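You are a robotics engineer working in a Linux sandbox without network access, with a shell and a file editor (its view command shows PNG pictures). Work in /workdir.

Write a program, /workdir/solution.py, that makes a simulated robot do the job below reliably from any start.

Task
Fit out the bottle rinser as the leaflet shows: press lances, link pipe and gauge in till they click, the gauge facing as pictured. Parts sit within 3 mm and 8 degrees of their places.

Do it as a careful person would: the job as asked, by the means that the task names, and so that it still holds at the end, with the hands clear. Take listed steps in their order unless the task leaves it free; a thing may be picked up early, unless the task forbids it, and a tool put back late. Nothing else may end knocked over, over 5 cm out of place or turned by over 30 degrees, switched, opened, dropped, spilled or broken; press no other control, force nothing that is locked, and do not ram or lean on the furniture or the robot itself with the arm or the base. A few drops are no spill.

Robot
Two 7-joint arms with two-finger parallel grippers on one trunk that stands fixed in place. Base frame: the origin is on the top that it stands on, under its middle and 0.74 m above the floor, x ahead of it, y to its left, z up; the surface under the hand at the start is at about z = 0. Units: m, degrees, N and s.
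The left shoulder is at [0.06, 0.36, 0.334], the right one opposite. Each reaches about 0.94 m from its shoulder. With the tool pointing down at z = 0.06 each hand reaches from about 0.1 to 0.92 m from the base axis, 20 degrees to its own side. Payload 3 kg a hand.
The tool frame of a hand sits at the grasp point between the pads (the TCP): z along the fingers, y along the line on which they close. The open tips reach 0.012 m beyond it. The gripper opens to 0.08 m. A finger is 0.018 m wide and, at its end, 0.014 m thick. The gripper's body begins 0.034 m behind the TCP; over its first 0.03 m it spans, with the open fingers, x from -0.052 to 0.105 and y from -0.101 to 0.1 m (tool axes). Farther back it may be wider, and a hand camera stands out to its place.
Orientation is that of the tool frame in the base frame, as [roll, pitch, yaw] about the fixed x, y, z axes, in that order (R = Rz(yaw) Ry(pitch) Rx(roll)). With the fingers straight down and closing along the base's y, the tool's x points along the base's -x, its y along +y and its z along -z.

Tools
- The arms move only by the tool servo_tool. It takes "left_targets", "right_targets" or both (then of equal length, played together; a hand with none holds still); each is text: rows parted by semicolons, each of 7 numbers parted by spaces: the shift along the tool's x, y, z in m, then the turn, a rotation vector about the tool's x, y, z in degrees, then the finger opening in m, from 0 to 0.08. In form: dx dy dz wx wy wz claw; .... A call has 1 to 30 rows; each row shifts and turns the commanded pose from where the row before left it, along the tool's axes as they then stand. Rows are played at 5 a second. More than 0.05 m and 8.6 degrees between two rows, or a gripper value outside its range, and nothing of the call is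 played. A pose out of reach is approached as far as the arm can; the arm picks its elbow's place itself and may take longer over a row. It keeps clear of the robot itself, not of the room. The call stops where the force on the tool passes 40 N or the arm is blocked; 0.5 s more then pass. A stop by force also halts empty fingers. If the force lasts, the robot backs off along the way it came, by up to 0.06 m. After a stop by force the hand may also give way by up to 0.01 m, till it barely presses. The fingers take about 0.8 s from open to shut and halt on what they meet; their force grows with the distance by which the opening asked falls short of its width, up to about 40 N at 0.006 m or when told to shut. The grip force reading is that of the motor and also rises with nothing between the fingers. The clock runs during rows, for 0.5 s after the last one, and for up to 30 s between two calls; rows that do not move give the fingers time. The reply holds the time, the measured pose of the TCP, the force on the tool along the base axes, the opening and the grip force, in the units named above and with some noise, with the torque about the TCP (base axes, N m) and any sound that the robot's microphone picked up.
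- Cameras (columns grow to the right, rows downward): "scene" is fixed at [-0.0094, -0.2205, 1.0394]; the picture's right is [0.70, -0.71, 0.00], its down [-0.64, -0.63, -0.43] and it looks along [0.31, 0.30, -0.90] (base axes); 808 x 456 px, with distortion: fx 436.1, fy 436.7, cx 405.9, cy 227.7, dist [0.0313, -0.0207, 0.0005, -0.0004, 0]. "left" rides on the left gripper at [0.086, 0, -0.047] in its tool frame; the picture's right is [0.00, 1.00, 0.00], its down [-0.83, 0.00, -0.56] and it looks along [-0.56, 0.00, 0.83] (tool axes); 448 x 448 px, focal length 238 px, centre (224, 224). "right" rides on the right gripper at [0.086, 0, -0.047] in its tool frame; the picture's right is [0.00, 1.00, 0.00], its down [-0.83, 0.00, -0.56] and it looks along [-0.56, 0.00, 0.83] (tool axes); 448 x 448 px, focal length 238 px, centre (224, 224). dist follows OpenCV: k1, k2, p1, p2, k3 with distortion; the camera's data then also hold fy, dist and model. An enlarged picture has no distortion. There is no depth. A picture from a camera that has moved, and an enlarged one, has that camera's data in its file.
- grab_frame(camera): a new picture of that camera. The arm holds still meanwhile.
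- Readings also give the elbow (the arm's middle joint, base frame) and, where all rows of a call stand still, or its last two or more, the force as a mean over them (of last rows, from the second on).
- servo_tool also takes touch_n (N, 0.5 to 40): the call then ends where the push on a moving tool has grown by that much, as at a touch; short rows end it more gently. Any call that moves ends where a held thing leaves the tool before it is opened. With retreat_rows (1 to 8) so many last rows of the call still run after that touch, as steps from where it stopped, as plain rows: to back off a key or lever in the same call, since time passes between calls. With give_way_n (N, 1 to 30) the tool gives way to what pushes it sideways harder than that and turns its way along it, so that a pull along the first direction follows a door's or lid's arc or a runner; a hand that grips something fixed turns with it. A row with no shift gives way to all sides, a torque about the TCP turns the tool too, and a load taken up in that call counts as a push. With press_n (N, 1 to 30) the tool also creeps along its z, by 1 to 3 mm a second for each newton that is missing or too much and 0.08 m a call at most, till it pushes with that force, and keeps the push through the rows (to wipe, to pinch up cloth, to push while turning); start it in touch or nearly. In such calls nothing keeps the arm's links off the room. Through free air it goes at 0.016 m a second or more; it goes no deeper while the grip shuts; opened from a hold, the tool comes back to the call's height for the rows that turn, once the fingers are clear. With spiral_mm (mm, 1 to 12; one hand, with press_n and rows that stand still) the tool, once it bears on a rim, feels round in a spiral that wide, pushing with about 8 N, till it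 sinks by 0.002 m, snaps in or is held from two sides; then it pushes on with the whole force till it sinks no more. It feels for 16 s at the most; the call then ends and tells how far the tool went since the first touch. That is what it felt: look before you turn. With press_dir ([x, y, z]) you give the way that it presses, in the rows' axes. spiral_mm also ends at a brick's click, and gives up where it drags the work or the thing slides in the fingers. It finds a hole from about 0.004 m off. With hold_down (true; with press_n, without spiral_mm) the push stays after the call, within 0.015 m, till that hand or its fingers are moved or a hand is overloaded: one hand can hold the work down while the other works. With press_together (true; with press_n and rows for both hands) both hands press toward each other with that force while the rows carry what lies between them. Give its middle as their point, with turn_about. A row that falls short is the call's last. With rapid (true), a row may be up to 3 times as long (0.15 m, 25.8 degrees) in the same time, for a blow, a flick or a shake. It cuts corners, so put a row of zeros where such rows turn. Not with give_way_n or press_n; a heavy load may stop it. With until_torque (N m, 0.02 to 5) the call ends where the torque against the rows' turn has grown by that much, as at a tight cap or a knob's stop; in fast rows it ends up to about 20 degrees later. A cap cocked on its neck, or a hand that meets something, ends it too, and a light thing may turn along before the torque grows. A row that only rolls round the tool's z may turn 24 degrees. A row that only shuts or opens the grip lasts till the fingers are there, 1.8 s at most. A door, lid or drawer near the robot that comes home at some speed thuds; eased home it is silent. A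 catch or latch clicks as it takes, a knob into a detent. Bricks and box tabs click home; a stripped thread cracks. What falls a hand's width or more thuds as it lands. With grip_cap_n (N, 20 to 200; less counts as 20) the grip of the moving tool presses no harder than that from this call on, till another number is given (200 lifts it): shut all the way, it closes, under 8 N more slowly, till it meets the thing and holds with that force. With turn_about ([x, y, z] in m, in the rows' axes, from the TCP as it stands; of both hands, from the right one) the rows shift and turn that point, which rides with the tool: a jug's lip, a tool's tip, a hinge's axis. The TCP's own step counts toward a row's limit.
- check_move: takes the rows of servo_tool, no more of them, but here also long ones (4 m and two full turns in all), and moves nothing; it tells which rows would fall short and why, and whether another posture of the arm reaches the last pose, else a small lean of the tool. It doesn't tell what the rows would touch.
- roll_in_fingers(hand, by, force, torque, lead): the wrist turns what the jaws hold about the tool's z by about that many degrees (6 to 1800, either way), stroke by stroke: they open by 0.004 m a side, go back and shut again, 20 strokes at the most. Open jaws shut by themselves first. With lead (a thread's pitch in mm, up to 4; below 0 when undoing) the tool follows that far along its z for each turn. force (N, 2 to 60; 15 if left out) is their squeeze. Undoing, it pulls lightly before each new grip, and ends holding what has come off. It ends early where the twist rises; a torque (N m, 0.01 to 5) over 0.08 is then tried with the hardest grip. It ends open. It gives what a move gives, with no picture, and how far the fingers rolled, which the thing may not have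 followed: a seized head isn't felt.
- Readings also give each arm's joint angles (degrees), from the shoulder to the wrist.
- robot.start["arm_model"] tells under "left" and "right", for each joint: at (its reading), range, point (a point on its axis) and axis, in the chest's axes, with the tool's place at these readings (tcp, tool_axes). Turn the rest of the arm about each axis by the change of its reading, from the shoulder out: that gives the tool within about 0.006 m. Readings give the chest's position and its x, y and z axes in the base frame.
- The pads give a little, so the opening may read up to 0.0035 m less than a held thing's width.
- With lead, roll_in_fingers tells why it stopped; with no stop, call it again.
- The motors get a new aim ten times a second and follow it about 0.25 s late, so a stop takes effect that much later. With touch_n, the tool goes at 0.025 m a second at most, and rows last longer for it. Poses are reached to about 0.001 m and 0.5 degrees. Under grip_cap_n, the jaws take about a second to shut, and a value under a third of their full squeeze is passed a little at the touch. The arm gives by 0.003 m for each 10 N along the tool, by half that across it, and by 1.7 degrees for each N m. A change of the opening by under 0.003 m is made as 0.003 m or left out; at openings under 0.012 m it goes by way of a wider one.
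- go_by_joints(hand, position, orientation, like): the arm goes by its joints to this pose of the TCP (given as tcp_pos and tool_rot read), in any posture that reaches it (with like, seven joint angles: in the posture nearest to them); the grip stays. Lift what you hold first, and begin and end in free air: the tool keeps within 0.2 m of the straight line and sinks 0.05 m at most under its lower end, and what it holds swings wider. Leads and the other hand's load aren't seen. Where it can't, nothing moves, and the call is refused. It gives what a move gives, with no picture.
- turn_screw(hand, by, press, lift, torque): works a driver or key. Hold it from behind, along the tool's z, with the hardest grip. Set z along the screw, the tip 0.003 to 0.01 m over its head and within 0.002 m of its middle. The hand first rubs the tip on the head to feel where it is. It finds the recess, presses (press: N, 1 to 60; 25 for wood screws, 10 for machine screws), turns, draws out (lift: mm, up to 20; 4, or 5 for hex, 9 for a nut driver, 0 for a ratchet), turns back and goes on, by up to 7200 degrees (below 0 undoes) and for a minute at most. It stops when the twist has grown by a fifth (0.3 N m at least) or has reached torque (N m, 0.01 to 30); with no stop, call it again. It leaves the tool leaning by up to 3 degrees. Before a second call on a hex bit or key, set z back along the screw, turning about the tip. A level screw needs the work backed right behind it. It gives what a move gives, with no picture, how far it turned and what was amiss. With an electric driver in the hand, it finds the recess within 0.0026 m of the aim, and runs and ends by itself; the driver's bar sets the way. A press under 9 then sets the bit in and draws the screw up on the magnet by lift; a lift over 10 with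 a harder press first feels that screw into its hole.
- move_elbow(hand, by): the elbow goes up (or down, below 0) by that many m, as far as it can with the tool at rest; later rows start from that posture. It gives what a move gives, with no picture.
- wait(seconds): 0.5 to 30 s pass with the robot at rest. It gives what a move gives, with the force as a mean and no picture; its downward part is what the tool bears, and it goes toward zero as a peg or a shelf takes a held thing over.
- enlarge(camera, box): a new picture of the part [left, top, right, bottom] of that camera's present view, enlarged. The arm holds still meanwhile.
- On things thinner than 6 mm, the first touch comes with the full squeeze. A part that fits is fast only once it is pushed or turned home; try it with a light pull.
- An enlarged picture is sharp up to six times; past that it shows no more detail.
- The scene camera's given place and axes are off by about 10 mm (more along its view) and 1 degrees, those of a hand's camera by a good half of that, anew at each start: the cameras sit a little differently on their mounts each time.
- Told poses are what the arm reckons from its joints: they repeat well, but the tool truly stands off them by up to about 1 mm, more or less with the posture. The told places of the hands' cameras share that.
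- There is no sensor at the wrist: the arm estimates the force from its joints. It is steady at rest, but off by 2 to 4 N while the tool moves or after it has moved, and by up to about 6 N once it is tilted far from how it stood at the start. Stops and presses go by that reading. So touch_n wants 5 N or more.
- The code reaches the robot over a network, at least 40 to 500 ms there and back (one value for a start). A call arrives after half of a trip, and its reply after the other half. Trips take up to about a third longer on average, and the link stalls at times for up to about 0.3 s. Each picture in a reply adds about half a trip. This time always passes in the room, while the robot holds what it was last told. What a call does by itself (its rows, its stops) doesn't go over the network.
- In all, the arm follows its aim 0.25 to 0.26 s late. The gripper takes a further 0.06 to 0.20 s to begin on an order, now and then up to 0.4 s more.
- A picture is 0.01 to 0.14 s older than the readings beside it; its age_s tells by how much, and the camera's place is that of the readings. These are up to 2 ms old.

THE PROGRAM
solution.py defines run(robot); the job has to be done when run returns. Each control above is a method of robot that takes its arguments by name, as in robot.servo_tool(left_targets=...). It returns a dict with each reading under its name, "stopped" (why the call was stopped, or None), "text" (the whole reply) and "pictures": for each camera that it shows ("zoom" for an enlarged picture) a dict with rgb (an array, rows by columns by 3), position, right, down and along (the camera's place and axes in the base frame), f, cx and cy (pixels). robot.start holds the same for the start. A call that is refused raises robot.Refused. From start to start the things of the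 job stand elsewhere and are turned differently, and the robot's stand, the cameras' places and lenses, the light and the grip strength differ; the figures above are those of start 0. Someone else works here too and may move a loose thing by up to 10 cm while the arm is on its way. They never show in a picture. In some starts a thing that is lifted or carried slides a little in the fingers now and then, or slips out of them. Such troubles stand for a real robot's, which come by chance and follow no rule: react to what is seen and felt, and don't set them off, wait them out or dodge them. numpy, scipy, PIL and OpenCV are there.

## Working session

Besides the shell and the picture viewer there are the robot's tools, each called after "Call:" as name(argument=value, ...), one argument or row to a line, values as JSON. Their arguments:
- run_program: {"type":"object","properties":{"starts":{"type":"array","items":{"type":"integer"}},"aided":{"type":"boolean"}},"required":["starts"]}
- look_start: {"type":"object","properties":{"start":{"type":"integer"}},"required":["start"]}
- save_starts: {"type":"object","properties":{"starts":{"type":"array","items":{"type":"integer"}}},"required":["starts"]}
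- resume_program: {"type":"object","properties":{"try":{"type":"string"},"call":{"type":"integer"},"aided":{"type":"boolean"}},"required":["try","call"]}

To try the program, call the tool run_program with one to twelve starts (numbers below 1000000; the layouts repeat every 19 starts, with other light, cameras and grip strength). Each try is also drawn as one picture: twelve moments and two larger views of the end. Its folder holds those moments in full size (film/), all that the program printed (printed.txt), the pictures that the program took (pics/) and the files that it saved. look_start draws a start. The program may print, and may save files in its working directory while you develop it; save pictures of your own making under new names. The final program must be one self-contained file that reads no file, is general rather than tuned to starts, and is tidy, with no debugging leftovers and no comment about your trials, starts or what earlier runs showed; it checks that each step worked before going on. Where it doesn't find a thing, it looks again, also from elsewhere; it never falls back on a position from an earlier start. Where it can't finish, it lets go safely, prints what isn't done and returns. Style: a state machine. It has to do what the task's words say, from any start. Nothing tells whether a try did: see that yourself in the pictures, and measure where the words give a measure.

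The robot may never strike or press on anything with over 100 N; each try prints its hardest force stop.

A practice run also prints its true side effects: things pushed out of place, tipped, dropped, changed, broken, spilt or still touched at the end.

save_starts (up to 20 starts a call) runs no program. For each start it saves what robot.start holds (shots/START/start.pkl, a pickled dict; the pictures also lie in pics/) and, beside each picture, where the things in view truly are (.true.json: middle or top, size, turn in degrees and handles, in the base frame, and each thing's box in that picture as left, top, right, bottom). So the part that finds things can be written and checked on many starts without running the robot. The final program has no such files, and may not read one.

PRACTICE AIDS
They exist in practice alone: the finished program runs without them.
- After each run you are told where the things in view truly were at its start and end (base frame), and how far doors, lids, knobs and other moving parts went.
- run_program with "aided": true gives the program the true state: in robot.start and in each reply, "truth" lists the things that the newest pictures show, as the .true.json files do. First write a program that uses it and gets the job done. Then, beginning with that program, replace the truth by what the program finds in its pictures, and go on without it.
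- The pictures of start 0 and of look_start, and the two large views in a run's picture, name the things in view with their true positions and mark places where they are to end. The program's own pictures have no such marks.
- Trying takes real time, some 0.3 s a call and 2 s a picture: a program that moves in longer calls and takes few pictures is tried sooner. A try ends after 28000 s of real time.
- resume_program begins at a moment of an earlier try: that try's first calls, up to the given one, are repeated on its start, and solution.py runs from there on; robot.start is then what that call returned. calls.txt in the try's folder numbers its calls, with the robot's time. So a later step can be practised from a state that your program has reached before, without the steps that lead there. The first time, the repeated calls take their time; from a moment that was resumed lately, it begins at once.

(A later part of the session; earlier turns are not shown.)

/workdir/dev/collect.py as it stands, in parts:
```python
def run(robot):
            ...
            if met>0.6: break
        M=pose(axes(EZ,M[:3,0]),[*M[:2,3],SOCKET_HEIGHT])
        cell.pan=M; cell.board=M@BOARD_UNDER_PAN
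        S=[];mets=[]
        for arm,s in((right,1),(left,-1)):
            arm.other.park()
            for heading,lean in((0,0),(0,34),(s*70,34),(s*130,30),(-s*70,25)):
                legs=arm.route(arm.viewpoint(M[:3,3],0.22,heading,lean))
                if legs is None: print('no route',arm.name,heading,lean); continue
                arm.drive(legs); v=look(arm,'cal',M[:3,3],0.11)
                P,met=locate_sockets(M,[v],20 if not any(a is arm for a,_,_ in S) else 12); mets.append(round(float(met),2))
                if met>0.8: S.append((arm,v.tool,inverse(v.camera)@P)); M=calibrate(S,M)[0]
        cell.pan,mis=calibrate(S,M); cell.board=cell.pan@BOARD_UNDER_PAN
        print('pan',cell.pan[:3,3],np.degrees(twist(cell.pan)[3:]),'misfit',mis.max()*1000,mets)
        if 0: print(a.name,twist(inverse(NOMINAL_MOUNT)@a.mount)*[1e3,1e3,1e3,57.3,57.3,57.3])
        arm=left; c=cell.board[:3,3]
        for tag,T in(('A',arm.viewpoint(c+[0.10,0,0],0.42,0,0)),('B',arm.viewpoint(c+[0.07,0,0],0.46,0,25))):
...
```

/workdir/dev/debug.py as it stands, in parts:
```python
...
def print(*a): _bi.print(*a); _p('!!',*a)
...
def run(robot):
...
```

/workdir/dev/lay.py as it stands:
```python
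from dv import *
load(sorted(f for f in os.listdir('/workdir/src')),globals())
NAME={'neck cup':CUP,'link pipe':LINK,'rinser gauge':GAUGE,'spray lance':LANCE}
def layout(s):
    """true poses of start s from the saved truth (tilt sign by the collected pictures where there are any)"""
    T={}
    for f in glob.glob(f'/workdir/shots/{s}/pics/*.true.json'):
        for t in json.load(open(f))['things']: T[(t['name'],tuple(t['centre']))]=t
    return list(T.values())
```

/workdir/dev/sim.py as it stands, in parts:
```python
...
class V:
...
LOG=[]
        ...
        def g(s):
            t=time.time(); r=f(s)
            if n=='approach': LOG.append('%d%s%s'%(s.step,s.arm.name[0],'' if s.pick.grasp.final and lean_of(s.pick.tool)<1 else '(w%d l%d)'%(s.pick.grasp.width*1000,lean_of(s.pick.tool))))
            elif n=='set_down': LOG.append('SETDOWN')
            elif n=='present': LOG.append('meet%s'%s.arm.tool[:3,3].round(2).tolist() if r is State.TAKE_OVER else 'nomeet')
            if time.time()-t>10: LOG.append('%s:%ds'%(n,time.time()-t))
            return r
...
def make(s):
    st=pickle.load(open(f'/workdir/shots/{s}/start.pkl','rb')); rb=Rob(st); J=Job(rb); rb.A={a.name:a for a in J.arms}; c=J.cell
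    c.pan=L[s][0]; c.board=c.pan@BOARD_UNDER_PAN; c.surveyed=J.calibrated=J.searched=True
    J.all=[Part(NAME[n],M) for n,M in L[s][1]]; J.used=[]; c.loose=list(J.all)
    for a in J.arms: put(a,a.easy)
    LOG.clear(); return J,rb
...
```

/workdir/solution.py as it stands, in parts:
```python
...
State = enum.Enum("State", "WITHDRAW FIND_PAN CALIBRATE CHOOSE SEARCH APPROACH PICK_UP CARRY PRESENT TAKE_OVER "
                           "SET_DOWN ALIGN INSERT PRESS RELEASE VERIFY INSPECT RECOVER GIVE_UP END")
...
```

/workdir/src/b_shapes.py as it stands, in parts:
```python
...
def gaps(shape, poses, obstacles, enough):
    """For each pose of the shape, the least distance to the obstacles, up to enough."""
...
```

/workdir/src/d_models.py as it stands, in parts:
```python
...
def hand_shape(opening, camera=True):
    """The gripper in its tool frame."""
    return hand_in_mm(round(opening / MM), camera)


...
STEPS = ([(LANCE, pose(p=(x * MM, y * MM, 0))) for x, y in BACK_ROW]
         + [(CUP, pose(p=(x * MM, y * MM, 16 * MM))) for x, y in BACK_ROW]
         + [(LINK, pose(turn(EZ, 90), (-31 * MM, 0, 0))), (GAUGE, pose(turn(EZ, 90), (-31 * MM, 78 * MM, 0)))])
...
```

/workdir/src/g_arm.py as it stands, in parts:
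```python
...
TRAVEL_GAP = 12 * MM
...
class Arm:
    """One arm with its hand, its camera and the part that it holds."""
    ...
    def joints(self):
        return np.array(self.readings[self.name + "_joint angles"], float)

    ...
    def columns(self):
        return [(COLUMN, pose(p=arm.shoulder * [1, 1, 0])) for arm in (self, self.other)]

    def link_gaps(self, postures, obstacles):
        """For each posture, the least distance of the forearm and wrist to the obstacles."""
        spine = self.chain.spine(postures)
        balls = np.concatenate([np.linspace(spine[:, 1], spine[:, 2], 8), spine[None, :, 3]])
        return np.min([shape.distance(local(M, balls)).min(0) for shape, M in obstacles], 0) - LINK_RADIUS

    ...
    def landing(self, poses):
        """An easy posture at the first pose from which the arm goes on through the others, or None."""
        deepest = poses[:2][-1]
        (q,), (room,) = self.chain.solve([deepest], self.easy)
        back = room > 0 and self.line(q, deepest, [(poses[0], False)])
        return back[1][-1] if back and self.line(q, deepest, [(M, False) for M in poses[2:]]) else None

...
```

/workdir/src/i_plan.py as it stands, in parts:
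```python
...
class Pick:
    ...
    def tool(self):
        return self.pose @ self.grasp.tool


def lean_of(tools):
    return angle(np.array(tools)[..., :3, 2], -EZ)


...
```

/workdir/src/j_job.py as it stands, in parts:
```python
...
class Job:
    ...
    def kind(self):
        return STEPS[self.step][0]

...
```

```bash
cd /workdir/dev; cat > s2.py <<'E'
from sim import *
import lay,traceback
s,step=int(sys.argv[1]),int(sys.argv[2]); J,rb=make(s); c=J.cell
c.done=set(range(step)); J.used=[p for p in J.all if p.kind not in [k for k,_ in STEPS[step:]]]; c.loose=[p for p in J.all if not any(p is u for u in J.used)]
kc=Arm.keeps_clear; N=[0]
def k2(self,tools,postures,obs):
    r=kc(self,tools,postures,obs)
    if not r: why.append((self.link_gaps(postures,obs).min().round(3),[ (g.min().round(4),g[0].round(4),g[-1].round(4),int(g.argmin()*100/len(g))) for sh,M in [(hand_shape(self.width),np.eye(4))]+([(self.part.kind.shape,self.hold)] if self.part else []) for o in(obs,self.columns()) for g in [gaps(sh,np.array(tools)@M,o,TRAVEL_GAP)] if g.min()<TRAVEL_GAP]))
    return r
Arm.keeps_clear=k2; rt=Arm.route; why=[]
def r2(self,goal,then=(),detours=8):
    why.clear(); r=rt(self,goal,then,min(detours,30))
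    if r is None:
        builtins.print('no route',self.name,self.tool[:3,3].round(2),self.joints.round(),'->',goal[:3,3].round(3),'lean %d'%lean_of(goal),'landing',self.landing([goal,*then]),len(why),str(why[:3]+why[-2:]).replace('np.float64','')); N[0]+=1
        if N[0]>3: builtins.print(LOG); sys.exit()
    return r
Arm.route=r2
J.run(State.CHOOSE); builtins.print(LOG)
E
export OMP_NUM_THREADS=1; (python s2.py 7 7 > o0.txt 2>&1 & python s2.py 0 7 > o1.txt 2>&1; wait); cat o0.txt o1.txt | cut -c1-700
```

```text
no route right [0.19 0.27 0.1 ] [ 53.  35.  25. 117.   0.  17. -46.] -> [ 0.238 -0.103  0.05 ] lean 19 landing [-18.28   -61.0605 111.6466 158.9864  76.8269  44.6012  64.9539] 13 [((-0.015), [((-0.0035), (0.012), (0.012), 11)]), ((0.001), [((-0.0035), (0.012), (0.012), 7), ((0.0093), (0.012), (0.012), 20)]), ((0.009), [((-0.0035), (0.012), (0.012), 6), ((0.0093), (0.012), (0.012), 16)]), ((-0.033), [((-0.0344), (0.012), (0.012), 45), ((-0.0035), (0.012), (0.012), 5), ((-0.0348), (0.012), (0.012), 55), ((0.0093), (0.012), (0.012), 17)]), ((0.009), [((-0.0035), (0.012), (0.012), 4), ((0.0093), (0.012), (0.012), 12)])]
no route right [0.19 0.27 0.1 ] [ 53.  35.  25. 117.   0.  17. -46.] -> [ 0.304 -0.082  0.05 ] lean 19 landing [  94.1691   21.0292  -31.794   147.517   139.2338    5.9445 -117.8295] 13 [((0.061), [((-0.0198), (0.012), (0.012), 71), ((-0.0035), (0.012), (0.012), 14), ((-0.0066), (0.012), (0.012), 64)]), ((0.053), [((-0.0199), (0.012), (0.012), 76), ((-0.0035), (0.012), (0.012), 10), ((-0.0068), (0.012), (0.012), 72), ((0.0093), (0.012), (0.012), 27)]), ((0.04), [((-0.0158), (0.012), (0.012), 81), ((-0.0035), (0.012), (0.012), 9), ((-0.0059), (0.012), (0.012), 85), ((0.003), (0.012), (0.012), 46)]), ((0.053), [((0.0083), (0.012), (0.012), 87), ((-0.0035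), (0.012), (0.012), 6), ((-0.004), (0.0
no route right [0.19 0.27 0.1 ] [ 53.  35.  25. 117.   0.  17. -46.] -> [ 0.344 -0.122  0.05 ] lean 19 landing [  74.038    18.4432  -22.8859  147.6865  137.9614    6.2539 -128.9617] 14 [((0.068), [((0.0075), (0.012), (0.012), 7), ((0.0045), (0.012), (0.012), 56)]), ((0.061), [((-0.0035), (0.012), (0.012), 11)]), ((0.053), [((-0.0035), (0.012), (0.012), 7), ((0.0093), (0.012), (0.012), 20)]), ((0.036), [((-0.0035), (0.012), (0.012), 5), ((0.0093), (0.012), (0.012), 13)]), ((0.038), [((-0.0035), (0.012), (0.012), 4), ((0.0093), (0.012), (0.012), 12)])]
no route right [0.19 0.27 0.1 ] [ 53.  35.  25. 117.   0.  17. -46.] -> [ 0.344 -0.142  0.05 ] lean 19 landing [  70.9373   16.9799  -22.6902  149.7006  139.3286    7.1639 -133.4627] 14 [((0.068), [((0.0075), (0.012), (0.012), 7), ((0.0043), (0.012), (0.012), 57)]), ((0.061), [((-0.0035), (0.012), (0.012), 12)]), ((0.053), [((-0.0073), (0.012), (0.012), 74), ((-0.0035), (0.012), (0.012), 10), ((-0.0105), (0.012), (0.012), 74), ((0.0093), (0.012), (0.012), 27)]), ((-0.02), [((-0.1), (0.012), (0.012), 59), ((-0.0035), (0.012), (0.012), 6), ((-0.0999), (0.012), (0.012), 63), ((0.0093), (0.012), (0.012), 16)]), ((-0.108), [((-0.0035), (0.012), (0.012), 5), ((0.0061), (0.012), (0.012), 26)])]
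['7r(w48 l19)', 'nomeet']
no route right [ 0.33 -0.35  0.62] [  4. -43.  -1. 113.  -1. 109.   3.] -> [0.201 0.114 0.078] lean 20 landing [-23.8585 -60.3341 112.7069 136.1835  72.1751  35.031   24.2565] 18 [((-0.052), [((0.0037), (0.012), (0.012), 90)]), ((-0.056), []), ((-0.059), []), ((-0.096), [((-0.0345), (0.012), (0.012), 44)]), ((-0.096), [])]
no route right [ 0.33 -0.35  0.62] [  4. -43.  -1. 113.  -1. 109.   3.] -> [0.2   0.113 0.082] lean 20 landing [-23.1958 -60.1941 112.027  136.4714  71.7172  35.4153  24.5817] 18 [((-0.053), [((0.0045), (0.012), (0.012), 90)]), ((-0.057), []), ((-0.06), []), ((-0.094), []), ((-0.104), [((-0.0336), (0.012), (0.012), 31)])]
no route left [0.33 0.35 0.62] [  4. -43.  -1. 113.  -0. 109.   3.] -> [0.201 0.114 0.078] lean 20 landing [  2.1974 -60.6996 108.3895 169.0761  89.0057  40.0803  35.0403] 13 [((-0.026), [((-0.0074), (0.012), (0.012), 85)]), ((-0.026), [((-0.0074), (0.012), (0.012), 85)]), ((-0.026), [((-0.0074), (0.012), (0.012), 85)]), ((-0.101), [((-0.0346), (0.012), (0.012), 71)]), ((-0.038), [((-0.0081), (0.012), (0.012), 90)])]
no route left [0.4  0.02 0.2 ] [ 32.  -2.   8. 148.  87.  34. -36.] -> [0.295 0.077 0.132] lean 15 landing [-30.2968 -61.4087  92.2718 148.8687  59.7724  66.8011 101.2981] 13 [((-0.008), [((0.0093), (0.012), (0.0093), 97)]), ((-0.008), [((0.0093), (0.012), (0.0093), 98)]), ((-0.008), [((0.0093), (0.012), (0.0093), 98)]), ((-0.008), [((0.0093), (0.012), (0.0093), 98)]), ((-0.051), [((0.0093), (0.012), (0.0093), 98)])]
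['7r(w48 l0)', 'approach:14s', 'meet[0.4, -0.0, 0.2]']
```

```bash
cd /workdir && wc -l src/*.py dev/*.py && cat src/a_base.py src/b_shapes.py
```

```text
   109 src/a_base.py
   200 src/b_shapes.py
   186 src/c_vision.py
   180 src/d_models.py
    72 src/e_kin.py
    58 src/f_cell.py
   277 src/g_arm.py
   173 src/h_find.py
   176 src/i_plan.py
   345 src/j_job.py
    21 dev/cal1.py
    21 dev/cal2.py
    10 dev/cal3.py
    34 dev/cal4.py
    40 dev/cal5.py
    43 dev/collect.py
    98 dev/debug.py
    51 dev/dv.py
    50 dev/e1.py
     9 dev/g1.py
    11 dev/g2.py
    17 dev/g3.py
    29 dev/g4.py
     7 dev/g5.py
    13 dev/h1.py
    13 dev/h2.py
    22 dev/handm.py
    17 dev/k1.py
     9 dev/l2.py
     9 dev/lay.py
    12 dev/lf.py
    16 dev/mklay.py
    45 dev/p1.py
     9 dev/p2.py
    11 dev/p3.py
     8 dev/p4.py
    11 dev/p5.py
    15 dev/p6.py
    18 dev/p7.py
    21 dev/panm.py
    22 dev/q1.py
    23 dev/q2.py
    11 dev/q3.py
    13 dev/r1.py
    17 dev/room.py
    18 dev/s2.py
    55 dev/sim.py
    19 dev/sm.py
     8 dev/sv.py
     9 dev/t0.py
     9 dev/t1.py
    12 dev/t2.py
    30 dev/t3.py
     7 dev/t4.py
     6 dev/t5.py
    17 dev/top.py
    14 dev/vw.py
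    61 dev/xlib.py
  2817 total
"""Fits out the bottle rinser as its leaflet shows.

Three lances are pressed into the back row of sockets, a neck cup is slid onto each, then the
link pipe and the gauge are pressed into the front row, the dial facing away from the cups.
Things are found by fitting their shapes to the pictures of the hand cameras. A part that lies
the wrong way for its socket is passed from one hand to the other.
"""
import collections
import contextlib
import enum
import functools
import heapq
import itertools
from dataclasses import dataclass

import cv2
import numpy as np
from scipy.ndimage import gaussian_filter1d
from scipy.optimize import least_squares
from scipy.spatial.transform import Rotation

MM = 0.001
EX, EY, EZ = np.eye(3)
HANDS = ("left", "right")


class Trouble(Exception):
    """A step didn't go as planned."""


# ---------------------------------------------------------------- poses

def unit(v):
    v = np.asarray(v, float)
    return v / (np.linalg.norm(v, axis=-1, keepdims=True) + 1e-12)


def pose(R=None, p=(0, 0, 0)):
    M = np.eye(4)
    M[:3, :3] = np.eye(3) if R is None else R
    M[:3, 3] = p
    return M


def turn(axis, degrees):
    return cv2.Rodrigues(unit(axis) * np.radians(degrees))[0]


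def axes(z, x):
    """The rotation with this z axis whose x axis is nearest to x."""
    z = unit(z)
    x = unit(np.asarray(x, float) - np.dot(x, z) * z)
    return np.column_stack([x, np.cross(z, x), z])


def inverse(M):
    return np.linalg.inv(M)


def place(M, points):
    return np.asarray(points, float) @ M[:3, :3].T + M[:3, 3]


def local(M, points):
    return (np.asarray(points, float) - M[:3, 3]) @ M[:3, :3]


def shifted(M, by):
    return pose(M[:3, :3], M[:3, 3] + by)


def backed(M, distance):
    """The tool pose drawn back along the fingers."""
    return shifted(M, -distance * M[:3, 2])


def raised(M, height):
    return shifted(M, max(0, height - M[2, 3]) * EZ)


def small(v):
    """The pose for a shift v[:3] and a rotation vector v[3:]."""
    return pose(cv2.Rodrigues(np.array(v[3:], float))[0], v[:3])


def twist(M):
    return np.r_[M[:3, 3], Rotation.from_matrix(M[:3, :3]).as_rotvec()]


def angle(a, b):
    return np.degrees(np.arccos(np.clip(np.sum(unit(a) * unit(b), -1), -1, 1)))


def apart(A, B):
    """Distance (m) and angle (degrees) between two poses."""
    v = twist(inverse(A) @ B)
    return np.linalg.norm(v[:3]), np.degrees(np.linalg.norm(v[3:]))


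def sweep(A, B, pace, turn_pace, long_way=False):
    """Poses on the straight way from A to B. The z axis swings while the tool spins about it."""
    lean, hinge = angle(A[:3, 2], B[:3, 2]), np.cross(A[:3, 2], B[:3, 2]) + 1e-9 * A[:3, 0]
    rest = (turn(hinge, lean) @ A[:3, :3]).T @ B[:3, :3]
    spin = np.degrees(np.arctan2(rest[1, 0], rest[0, 0]))
    spin -= np.copysign(360, spin) * long_way
    shift = B[:3, 3] - A[:3, 3]
    n = int(max(np.linalg.norm(shift) / pace, np.hypot(lean, spin) / turn_pace)) + 1
    return [pose(turn(hinge, lean * s) @ A[:3, :3] @ turn(EZ, spin * s), A[:3, 3] + s * shift)
            for s in np.arange(1, n + 1) / n]

# ---------------------------------------------------------------- solids (sizes given in mm)

class Turned:
    """A solid of revolution. The profile lists (radius, height, colour of the next face)
    outward along the bottom, up the side and inward along the top."""
    CELL = 0.25 * MM

    def __init__(self, profile, at=(0, 0, 0), axis=EZ):
        self.rz = np.array([p[:2] for p in profile], float) * MM
        self.colours = [p[2] for p in profile]
        self.frame = pose(axes(axis, EX), np.array(at) * MM)
        self.edges = np.roll(self.rz, -1, 0) - self.rz
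        self.normals = unit(self.edges[:, ::-1] * [1, -1])
        self.low = self.rz[:, 1].min() - 4 * MM
        size = ((self.rz.max(0) + 4 * MM - [0, self.low]) / self.CELL).astype(int)
        mask = np.zeros(size[::-1], np.uint8)
        corners = np.round((self.rz - [0, self.low]) / self.CELL * 16).astype(np.int32)
        cv2.fillPoly(mask, [corners], 1, shift=4)
        inner, outer = (cv2.distanceTransform(m, cv2.DIST_L2, 5) for m in (mask, 1 - mask))
        self.field = (outer - np.maximum(inner - 1, 0)) * self.CELL

    def distance(self, points):
        q = local(self.frame, points)
        r, z = np.hypot(q[..., 0], q[..., 1]) / self.CELL, (q[..., 2] - self.low) / self.CELL
        i, j = np.clip(z, 0, self.field.shape[0] - 1), np.minimum(r, self.field.shape[1] - 1)
        return self.field[(i + .5).astype(int), (j + .5).astype(int)] + np.hypot(z - i, r - j) * self.CELL

    def faces(self):
        return [k for k in range(len(self.rz)) if self.rz[k, 0] + self.edges[k, 0] / 2 > 0]

    def surface(self, step):
        """Points, normals and colours all over the solid."""
        out = []
        for k in self.faces():
            n = max(1, round(np.linalg.norm(self.edges[k]) / step))
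            for r, z in self.rz[k] + np.outer((np.arange(n) + .5) / n, self.edges[k]):
                ring = circle(max(6, round(2 * np.pi * r / step)))
                out.append((place(self.frame, ring * r + z * EZ),
                            (ring * self.normals[k, 0] + self.normals[k, 1] * EZ) @ self.frame[:3, :3].T,
                            [self.colours[k]] * len(ring)))
        return out

    def outline(self, eye, step):
        """Points of the edges seen from eye: place, tangent, outward normal, colour inside."""
        eye = local(self.frame, eye)
        out = []
        for k, (r, z) in enumerate(self.rz):
            if r == 0 or not (self.colours[k] and self.colours[k - 1]):
                continue
            ring = circle(max(10, round(2 * np.pi * r / step)))
            points = ring * r + z * EZ
            before, after = (ring * n[0] + n[1] * EZ for n in self.normals[[k - 1, k]])
            sees_before, sees_after = (np.sum(n * (eye - points), 1) > 0 for n in (before, after))
            bend = self.edges[k - 1, 0] * self.edges[k, 1] - self.edges[k - 1, 1] * self.edges[k, 0]
            rim = (sees_before != sees_after) & (bend > 0)
            marked = self.colours[k] != self.colours[k - 1]
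            crease = sees_before & sees_after & (marked or self.normals[k - 1] @ self.normals[k] < 0.2)
            colour = np.where(crease, "", np.where(sees_before, self.colours[k - 1], self.colours[k]))
            keep = rim | crease
            out.append((points[keep], np.cross(EZ, ring[keep]), (before + after)[keep], colour[keep]))
        for k in self.faces():
            (nr, nz), (r, z) = self.normals[k], self.rz[k]
            n = round(np.linalg.norm(self.edges[k]) / step)
            if nr < 0.1 or n == 0 or not self.colours[k]:
                continue
            cosine = (nr * r + nz * (z - eye[2])) / (nr * np.hypot(*eye[:2]) + 1e-12)
            for side in (-1, 1) if abs(cosine) < 0.98 else ():
                a = np.arctan2(eye[1], eye[0]) + side * np.arccos(cosine)
                plane = np.array([[np.cos(a), np.sin(a), 0], EZ])
                points = (self.rz[k] + np.outer((np.arange(n) + .5) / n, self.edges[k])) @ plane
                out.append((points, np.tile(unit(self.edges[k]) @ plane, (n, 1)),
                            np.tile(self.normals[k] @ plane, (n, 1)), [self.colours[k]] * n))
        R = self.frame[:3, :3]
        return [(place(self.frame, p), t @ R.T, n @ R.T, c) for p, t, n, c in out]


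class Tube:
    """A bent pipe along a path."""

    def __init__(self, path, radius, colour):
        self.path, self.radius, self.colour = np.array(path, float) * MM, radius * MM, colour

    def distance(self, points):
        best = np.inf
        for a, b in zip(self.path, self.path[1:]):
            share = np.clip((points - a) @ (b - a) / (np.sum((b - a) ** 2) + 1e-12), 0, 1)
            best = np.minimum(best, np.linalg.norm(points - a - share[..., None] * (b - a), axis=-1))
        return best - self.radius

    def spine(self, step):
        run = np.r_[0, np.cumsum(np.linalg.norm(np.diff(self.path, axis=0), axis=1))]
        n = round(run[-1] / step)
        at = (np.arange(n) + .5) / n * run[-1]
        back, middle, ahead = (np.column_stack([np.interp(at + d, run, c) for c in self.path.T])
                               for d in (-MM, 0, MM))
        return middle, unit(ahead - back)

    def surface(self, step):
        middle, along = self.spine(step)
        first = unit(np.cross(along, EY))
        normals = [c * first + s * np.cross(along, first)
                   for c, s, _ in circle(max(6, round(2 * np.pi * self.radius / step)))]
        return [(middle + self.radius * n, n, [self.colour] * len(n)) for n in normals]

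    def outline(self, eye, step):
        middle, along = self.spine(step)
        toward = (eye - middle) - np.sum((eye - middle) * along, 1)[:, None] * along
        cosine = np.minimum(self.radius / np.linalg.norm(toward, axis=1), 1)[:, None]
        sideways = np.sqrt(1 - cosine ** 2) * np.cross(along, unit(toward))
        normals = [cosine * unit(toward) + side * sideways for side in (-1, 1)]
        return [(middle + self.radius * n, along, n, [self.colour] * len(n)) for n in normals]


class Block:
    """A box. The upper edges of one that has a colour are used for fitting."""

    def __init__(self, x, y, z, colour=""):
        spans = np.array([x, y, z], float) * MM
        self.middle, self.half, self.colour = spans.mean(1), np.ptp(spans, axis=1) / 2, colour

    def distance(self, points):
        q = np.abs(points - self.middle) - self.half
        return np.linalg.norm(np.maximum(q, 0), axis=-1) + np.minimum(q.max(-1), 0)

    def surface(self, step):
        grid = np.array(list(itertools.product(
            *(np.linspace(-1, 1, int(np.ceil(2 * h / step)) + 1) for h in self.half))))
        grid = grid[np.abs(grid).max(1) == 1]
        flat = np.sum(np.abs(grid) == 1, 1) == 1
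        return [(self.middle + grid * self.half, unit(np.trunc(grid)), np.where(flat, self.colour, ""))]

    def outline(self, eye, step):
        out = []
        for way, side in itertools.product((0, 1), (-1, 1)) if self.colour else ():
            along, outward = np.eye(3)[way], side * np.eye(3)[1 - way]
            run = np.arange(2 * MM - self.half[way], self.half[way] - 2 * MM, step)
            points = self.middle + (outward + EZ) * self.half + np.outer(run, along)
            out.append((points, *(np.tile(v, (len(run), 1)) for v in (along, outward + EZ)), [""] * len(run)))
        return out


def circle(n):
    a = np.arange(n) * 2 * np.pi / n
    return np.column_stack([np.cos(a), np.sin(a), np.zeros(n)])


def joined(pieces):
    return [np.concatenate(column) for column in zip(*pieces)]


class Shape:
    """A union of solids."""

    def __init__(self, *solids, step=3 * MM):
        self.solids = solids
        points, normals, colours = joined([p for s in solids for p in s.surface(step)])
        outer = self.distance(points) > -0.5 * MM
        self.points, self.normals, self.colours = points[outer], normals[outer], colours[outer]
        self.palette = np.unique(self.colours)
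        self.middle = (self.points.min(0) + self.points.max(0)) / 2
        self.radius = np.linalg.norm(self.points - self.middle, axis=1).max() + step / 2

    def distance(self, points):
        return np.min([s.distance(points) for s in self.solids], axis=0)

    def hides(self, points, eye, grown=-0.3 * MM):
        """Which of the points lie behind this shape as seen from eye."""
        way = unit(eye - points)
        nearest = np.sum((self.middle - points) * way, 1)
        at = np.maximum(nearest - self.radius, MM)
        end = np.minimum(nearest + self.radius, np.linalg.norm(eye - points, axis=1))
        passes = np.linalg.norm(points + nearest[:, None] * way - self.middle, axis=1) < self.radius
        hidden, open_rays = np.zeros(len(points), bool), np.flatnonzero(passes & (at < end))
        while len(open_rays):
            gap = self.distance(points[open_rays] + at[open_rays, None] * way[open_rays]) - grown
            hidden[open_rays[gap < 0]] = True
            at[open_rays] += np.maximum(gap, 1.5 * MM)
            open_rays = open_rays[(gap >= 0) & (at[open_rays] < end[open_rays])]
        return hidden

    def outline(self, eye, step):
        columns = joined([p for s in self.solids for p in s.outline(eye, step)])
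        seen = ~self.hides(columns[0], eye) & (self.distance(columns[0]) > -0.3 * MM)
        return [c[seen] for c in columns]



def gaps(shape, poses, obstacles, enough):
    """For each pose of the shape, the least distance to the obstacles, up to enough."""
    poses = np.array(poses)
    least = np.full(len(poses), float(enough))
    for other, M in obstacles:
        probe, solid, relative = shape, other, inverse(M) @ poses
        if other.radius < shape.radius:
            probe, solid, relative = other, shape, inverse(relative)
        bound = solid.distance(relative[:, :3] @ np.r_[probe.middle, 1]) - probe.radius
        for k in np.flatnonzero((bound < least) & (least > 0)):
            least[k] = min(least[k], solid.distance(place(relative[k], probe.points)).min())
    return least
```

```bash
cd /workdir && cat src/d_models.py src/e_kin.py src/f_cell.py
```

```text
# ---------------------------------------------------------------- the hand

NOMINAL_MOUNT = pose(axes((-0.5622, 0, 0.827), EY), (0.086, 0, -0.047))
FULL_OPENING = 0.08


@functools.cache
def hand_in_mm(opening, camera):
    half = opening / 2
    solids = [Block((-20, 20), (-101, 101), (-115, -34)), Block((-53, -20), (-18, 18), (-82, -45))]
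    if camera:
        solids += [Block((68, 108), (-17, 17), (-84, -38)), Block((20, 75), (-9, 9), (-102, -62)),
                   Block((-60, 45), (-60, 60), (-160, -100))]
    for side in (-1, 1):
        for width, inner, outer, length in ((9, 0, 14.5, (-6, 12)), (10, 1, 22, (-20, -6)), (11, 7, 27, (-35, -20))):
            solids.append(Block((-width, width), sorted((side * (half + inner), side * (half + outer))), length))
    return Shape(*solids, step=8 * MM)


def hand_shape(opening, camera=True):
    """The gripper in its tool frame."""
    return hand_in_mm(round(opening / MM), camera)


# ---------------------------------------------------------------- the parts

@dataclass(eq=False)
class Grasp:
    """A way to hold a part. A final grasp leaves the part free to go into its place."""
    tool: np.ndarray
    width: float
    opening: float
    cost: float
    final: bool


def grasps(point, R, width, opening, cost=0, final=False, tilts=(0,), rolls=(0,), depths=(3,), sides=(0,)):
    """Grasps of a point (mm), with the tool rolled about its x and tilted about its y from R."""
    return [Grasp(backed(pose(R @ turn(EX, roll) @ turn(EY, tilt) @ turn(EZ, side), np.array(point) * MM), depth * MM),
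                  width * MM, opening * MM, cost + abs(tilt) / 40 + (depth - depths[0]) / 5, final)
            for tilt, roll, depth, side in itertools.product(tilts, rolls, depths, sides)]


@dataclass(eq=False)
class Kind:
    """A sort of thing. Its origin is on its seat, and its z is up when it is fitted."""
    name: str
    shape: Shape
    colour: str
    mark: tuple
    rests: list
    patch: float = 0.0
    spins: int = 1
    grasps: list = ()
    lies: list = ()
    travel: float = 0.0
    clicks: int = 1
    grip: float = 200

    def alike(self, M):
        """The poses that can't be told from M; the first of a round thing has its y uppermost."""
        if self.spins > 2 and abs(M[2, 2]) < 0.99:
            M = pose(axes(M[:3, 2], np.cross(EZ, M[:3, 2])), M[:3, 3])
        return [M @ pose(turn(EZ, 360 * k / self.spins)) for k in range(self.spins)]

    def levelled(self, M):
        """The pose set truly upright if it is nearly so."""
        if angle(M[:3, 2], EZ) > 3:
            return M
        R = axes(EZ, M[:3, 0])
        return pose(R, place(M, self.shape.middle) - R @ self.shape.middle)


def headings(*rotations, pace=15):
    return [turn(EZ, yaw) @ R for R in rotations for yaw in range(0, 360, pace)]


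def spigot(colour, radius, length, collar, height):
    return [(0, -length, colour), (radius - 1, -length, colour), (radius, 1 - length, colour),
            (radius, 0, colour), (collar, 0, colour), (collar, height, colour), (0, height, "")]


UPRIGHT, FROM_TOP, FROM_SIDE = np.eye(3), axes(-EZ, EX), axes(-EY, -EZ)
BOTH_SIDES, ROLLS, TILTS, DEPTHS = (0, 180), (0, -10, 10, -20, 20), (0, -20, 20, -40, 40), (3, 5.5, 8)

LANCE = Kind(
    "lance", colour="blue", mark=(0, 0, 8), patch=70e-6, spins=24, travel=18 * MM,
    shape=Shape(Turned([(0, -18, "steel"), (4, -18, "steel"), (5, -17, "steel"), (5, 0, "blue"), (9, 0, "blue"),
                        (9, 14.8, "blue"), (7.6, 16.2, "blue"), (4, 16.2, "steel"), (4, 70.2, "brass"),
                        (4, 76.2, "brass"), (1.2, 81, "brass"), (0, 81, "")])),
    lies=[turn(EX, 93)], rests=[UPRIGHT] + headings(turn(EX, 93), turn(EX, 65), turn(EX, 115), pace=10),
    grasps=grasps((0, 0, 50), FROM_TOP, 8, 30, final=True, tilts=TILTS)
    + grasps((0, 0, 8), FROM_SIDE, 18, 32, 1, tilts=TILTS, depths=(3, 6), sides=BOTH_SIDES)
    + grasps((0, 0, 27), FROM_SIDE, 8, 20, 2, tilts=TILTS, depths=(3, 7), sides=BOTH_SIDES))

CUP = Kind(
    "neck cup", colour="white", mark=(0, 0, 20), spins=24, travel=65 * MM, clicks=0, grip=20,
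    shape=Shape(Turned([(r, z, "white") for r, z in ((4.5, 0), (10, 0), (10, 10), (17, 12), (25, 28), (25, 40),
                                                     (22, 40), (22, 29), (14, 15), (4.5, 15))])),
    lies=[UPRIGHT, turn(EX, 64), turn(EX, 180)],
    rests=[UPRIGHT, turn(EX, 180)] + headings(turn(EX, 64), turn(EX, 90), turn(EX, 25), pace=20),
    grasps=grasps((0, 0, 34), FROM_TOP, 50, 66, final=True, tilts=(0, -15, 15, -30, 30, -45, 45), depths=(4,))
    + grasps((0, 0, 34), FROM_TOP, 50, 66, tilts=(-65, 65, -90, 90))
    + grasps((0, 0, 5), UPRIGHT, 20, 36, 1, tilts=(0, -30, 30), depths=(7,)))

BEND = [(21.6 + 8.4 * np.cos(a), 0, 19.6 + 8.4 * np.sin(a)) for a in np.linspace(0, np.pi / 2, 6)]
LINK = Kind(
    "link pipe", colour="red", mark=(0, 0, 13), patch=350e-6, spins=2, travel=18 * MM,
    shape=Shape(Tube([(30, 0, 7)] + BEND + [(-x, y, z) for x, y, z in BEND[::-1]] + [(-30, 0, 7)], 7, "red"),
                *(Turned(spigot("red", 5, 18, 8.5, 11), at=(x, 0, 0)) for x in (-30, 30))),
    lies=[turn(EX, 94)], rests=headings(UPRIGHT, turn(EX, 92), turn(EX, 62), turn(EX, 122)),
    grasps=grasps((0, 0, 28), FROM_TOP, 14, 24, final=True, rolls=(0, -15, 15, -25, 25, -35, 35))
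    + grasps((0, 0, -11), FROM_SIDE, 70, 80, 0.5, tilts=TILTS, depths=DEPTHS, sides=BOTH_SIDES)
    + grasps((0, 0, 10), FROM_SIDE, 77, 80, 6, tilts=TILTS, depths=DEPTHS, sides=BOTH_SIDES)
    + [g for x, z in itertools.product((-30, 30), (-3, 2, 8))
       for g in grasps((x, 0, z), FROM_SIDE, 17, 25, 1, tilts=TILTS, rolls=ROLLS, depths=DEPTHS, sides=BOTH_SIDES)]
    + [g for x in (-10, 0, 10) for g in grasps((x, 0, 28), FROM_SIDE @ turn(EZ, 90), 14, 21, 2,
                                               rolls=ROLLS, depths=DEPTHS, sides=BOTH_SIDES)])

GAUGE = Kind(
    "gauge", colour="brass", mark=(0, 0, -2), patch=60e-6, travel=18 * MM,
    shape=Shape(Turned(spigot("brass", 5, 17.8, 8, 13)[:-2] + [(8, 13, ""), (0, 13, "")]),
                Turned([(0, -11, "black"), (21.8, -11, "black"), (24, -8.8, "black"), (24, 9.8, "black"),
                        (22.8, 11, "black"), (21.5, 11, "dial"), (0, 11, "")], at=(0, 0, 34), axis=EY)),
    lies=[turn(EX, -90), turn(EX, 90)],
    rests=headings(UPRIGHT, *(turn(EX, side * tilt) for side in (-1, 1) for tilt in (65, 90, 115)),
                   turn(EY, 68)),
    grasps=[g for R in (FROM_TOP, FROM_TOP @ turn(EZ, 180))
            for g in grasps((0, 0, 49), R, 22, 31, final=True, tilts=(0, -15, -30))]
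    + [g for R in (FROM_SIDE, turn(EZ, 180) @ FROM_SIDE)
       for g in grasps((0, 0, 0.5), R, 16, 24, 1, tilts=TILTS, rolls=ROLLS, depths=(3, 5), sides=BOTH_SIDES)
       + [g for around in range(-75, 76, 15) for g in grasps(
           (0, 0, 34), R @ turn(EZ, around), 48, 56, 2, tilts=TILTS, depths=(6, 10, 14), sides=BOTH_SIDES)]]
    + [g for R in (FROM_TOP @ turn(EY, 90), FROM_TOP @ turn(EY, -90))
       for g in grasps((0, 0, 34), R, 22, 31, 2, tilts=TILTS, depths=(10,), sides=BOTH_SIDES)])

KINDS = LANCE, CUP, LINK, GAUGE


# ---------------------------------------------------------------- the rinser and its surroundings

BACK_ROW, FRONT_ROW = [(31, y) for y in (-78, 0, 78)], [(-31, y) for y in (-30, 30, 78)]
SOCKET = [(5.25, -18, "dark"), (10.2, -18, "steel"), (10.2, 0, "steel"), (6.7, 0, "steel"), (5.25, -1.8, "dark")]
SOCKETS = Shape(*(Turned(SOCKET, at=(x, y, 0)) for x, y in BACK_ROW + FRONT_ROW))
SOCKET_HEIGHT, BOARD_HEIGHT = 54 * MM, 10 * MM

PAN = Kind(
    "rinser pan", colour="brass", mark=(-31, 57, -18), patch=400e-6, rests=headings(UPRIGHT, pace=5),
    shape=Shape(*SOCKETS.solids, Block((16, 46), (-97, 97), (-43, -18), "steel"),
                Block((-46, 16), (-45, -15), (-43, -18), "steel"), Block((-46, -16), (14, 96), (-43, -18), "brass"),
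                Block((-36, -26), (96, 136), (-31, -21)), Block((-62.5, 72.5), (-125, 125), (-44, -42)),
                *(Block((x - 1, x + 1), (-125, 125), (-44, -32.5), "steel") for x in (-61.5, 71.5)),
                *(Block((-62.5, 72.5), (y - 1, y + 1), (-44, -32.5), "steel") for y in (-124, 124)), step=5 * MM))

STEPS = ([(LANCE, pose(p=(x * MM, y * MM, 0))) for x, y in BACK_ROW]
         + [(CUP, pose(p=(x * MM, y * MM, 16 * MM))) for x, y in BACK_ROW]
         + [(LINK, pose(turn(EZ, 90), (-31 * MM, 0, 0))), (GAUGE, pose(turn(EZ, 90), (-31 * MM, 78 * MM, 0)))])

BOARD = Shape(Block((-140, 140), (-280, 280), (-10, 0), "teal"), step=20 * MM)
BOARD_UNDER_PAN = pose(p=(-25 * MM, 0, BOARD_HEIGHT - SOCKET_HEIGHT))
HOLDER, PEG = (Shape(Turned([(0, 0, ""), (r, 0, ""), (r, 16, ""), (0, 16, "")])) for r in (10, 4))
BOARD_FITTINGS = ([(HOLDER, xy) for xy in ((75, 175), (5, 230), (-65, 175), (-100, -25), (-100, -85), (-100, 70))]
                  + [(PEG, xy) for xy in ((85, -170), (7, -230), (-71, -170))])


def slab(x, y, z):
    return Shape(Block(x, y, z), step=0.1)


TABLE = slab((-1000, 1500), (-1500, 1500), (-200, 0))
UNSURVEYED = slab((-160, 160), (-400, 400), (0, 120))
LEAFLET = slab((0, 300), (-900, 320), (0, 340)), pose(turn(EY, 35), (0.148, 0, -BOARD_HEIGHT))
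BACK_WALL, SHELF = slab((355, 800), (-1500, 1500), (0, 1500)), slab((255, 800), (-1500, -270), (310, 500))
SIDE_WALL = slab((-800, 800), (585, 900), (0, 1500))
SIDE_WALL_AT_NEAREST = pose(p=(0.3, -0.1, 0))
TRUNK = Shape(Block((-50, 92), (-48, 48), (0, 125)), Tube([(0, 0, 0), (0, 0, 1100)], 35, ""), step=20 * MM)
COLUMN = Shape(Turned([(r, z, "") for r, z in ((0, 0), (102, 0), (102, 230), (118, 280), (118, 390), (0, 440))]),
               step=30 * MM)


# ---------------------------------------------------------------- arm kinematics

class Chain:
    """Kinematics of one arm, for many postures at once. Joint angles are in degrees."""

    def __init__(self, model, chest):
        self.zero = np.array(model["at"], float)
        self.low, self.high = np.array(model["range"], float).T
        self.points = place(chest, model["point"])
        self.axes = unit(np.array(model["axis"]) @ chest[:3, :3].T)
        tool = np.array(model["tool_axes"], float)
        self.tool = chest @ pose(axes(tool[2], tool[0]), model["tcp"])

    def forward(self, q):
        """Tool poses, and the joints' points and axes."""
        R, p = np.tile(np.eye(3), (len(q), 1, 1)), np.zeros((len(q), 3))
        points, ways = [], []
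        for point, axis, a in zip(self.points, self.axes, np.radians(q - self.zero).T[..., None, None]):
            points.append(R @ point + p)
            ways.append(R @ axis)
            K = np.cross(np.eye(3), axis)
            R = R @ (np.eye(3) + np.sin(a) * K + (1 - np.cos(a)) * K @ K)
            p = points[-1] - R @ point
        tools = np.tile(np.eye(4), (len(q), 1, 1))
        tools[:, :3, :3], tools[:, :3, 3] = R, p
        return tools @ self.tool, np.stack(points, 1), np.stack(ways, 1)

    def spine(self, q):
        """The shoulder, elbow, wrist and the top of the hand for each posture."""
        tools, points, _ = self.forward(q)
        return np.stack([points[:, 1], points[:, 3], points[:, 4], points[:, 6] - 0.107 * tools[:, :3, 2]], 1)

    def margin(self, q):
        return np.minimum(q - self.low, self.high - q).min(-1)

    def step(self, q, goals, wish=0.0):
        """One least-squares step toward the goals; wish is followed as far as the tool stays put."""
        tools, points, ways = self.forward(q)
        spin = Rotation.from_matrix(goals[:, :3, :3] @ tools[:, :3, :3].transpose(0, 2, 1)).as_rotvec()
        miss = np.hstack([goals[:, :3, 3] - tools[:, :3, 3], 0.2 * spin])
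        J = np.concatenate([np.cross(ways, tools[:, None, :3, 3] - points), 0.2 * ways], 2)
        Jt, size = J.transpose(0, 2, 1), np.linalg.norm(miss, axis=1)
        wish = np.radians(wish + 0 * q)[..., None]
        damping = (1e-5 + 0.05 * size ** 2)[:, None, None] * np.eye(6)
        move = (wish + J @ np.linalg.solve(Jt @ J + damping, miss[..., None] - Jt @ wish))[..., 0]
        move *= np.minimum(1, 0.4 / (np.abs(move).max(1, keepdims=True) + 1e-9))
        return np.clip(q + np.degrees(move), self.low, self.high), size

    def follow(self, q, path):
        """The postures along a path of near poses with the least joint motion, or None if out of reach."""
        least, q, postures = min(2, self.margin(q) - 0.3), np.array([q], float), []
        for goal in path:
            for _ in range(3):
                q, miss = self.step(q, goal[None])
            if miss[0] > 2 * MM or self.margin(q)[0] < least:
                return None
            postures.append(q[0])
        return np.array(postures)

    def solve(self, goals, easy):
        """For each goal a posture near the easy one, and its room to the joint limits (below 0: none)."""
        wrists = np.linspace(self.low[6], self.high[6], 7)[1::2]
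        q = np.tile([np.r_[easy[:6], wrist] for wrist in wrists], (len(goals), 1))
        goals = np.repeat(goals, len(wrists), 0)
        for k in range(32):
            away = np.maximum(0, 25 - (q - self.low)) - np.maximum(0, 25 - (self.high - q))
            q, miss = self.step(q, goals, (0.5 * away + 0.05 * (easy - q) * (np.arange(7) < 6)) * (k < 26))
        room = np.where(miss < MM, self.margin(q), -1).reshape(-1, len(wrists))
        best = room.argmax(1) + len(wrists) * np.arange(len(room))
        return q[best], room.max(1)


# ---------------------------------------------------------------- what is where

@dataclass(eq=False)
class Part:
    kind: Kind
    pose: np.ndarray

    @property
    def body(self):
        return self.kind.shape, self.pose

    @property
    def middle(self):
        return place(self.pose, self.kind.shape.middle)


class Cell:
    """The board, the pan, the loose parts and the steps that are done."""

    def __init__(self):
        self.board = self.pan = None
        self.surveyed = False
        self.loose, self.done = [], set()

    def set_pan(self, M):
        self.pan = pose(axes(EZ, M[:3, 0]), (*M[:2, 3], SOCKET_HEIGHT))

    def seat(self, step):
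        return self.pan @ STEPS[step][1]

    def fitted(self, but=None, pan=None):
        return [(STEPS[step][0].shape, (self.pan if pan is None else pan) @ STEPS[step][1])
                for step in self.done - {but}]

    def missing(self, kind):
        """How many parts of a kind are needed and not yet found."""
        needed = sum(k is kind and step not in self.done for step, (k, _) in enumerate(STEPS))
        return needed - sum(part.kind is kind for part in self.loose)

    def ground(self):
        return [(TABLE, pose())] + ([] if self.board is None else [(BOARD, self.board)])

    def things(self, but=None):
        """The pan and the parts that no hand holds."""
        if self.pan is None:
            return []
        return [(PAN.shape, self.pan)] + self.fitted() + [part.body for part in self.loose if part is not but]

    def obstacles(self, but=None):
        """All that stands on the ground or around it."""
        if self.board is None:
            return [(TRUNK, pose()), (SIDE_WALL, SIDE_WALL_AT_NEAREST)]
        room = (BACK_WALL, SIDE_WALL, SHELF) + (() if self.surveyed else (UNSURVEYED,))
        return ([(TRUNK, pose()), (LEAFLET[0], self.board @ LEAFLET[1])] + [(shape, self.board) for shape in room]
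                + [(shape, self.board @ pose(p=(x * MM, y * MM, 0))) for shape, (x, y) in BOARD_FITTINGS]
                + self.things(but))
```

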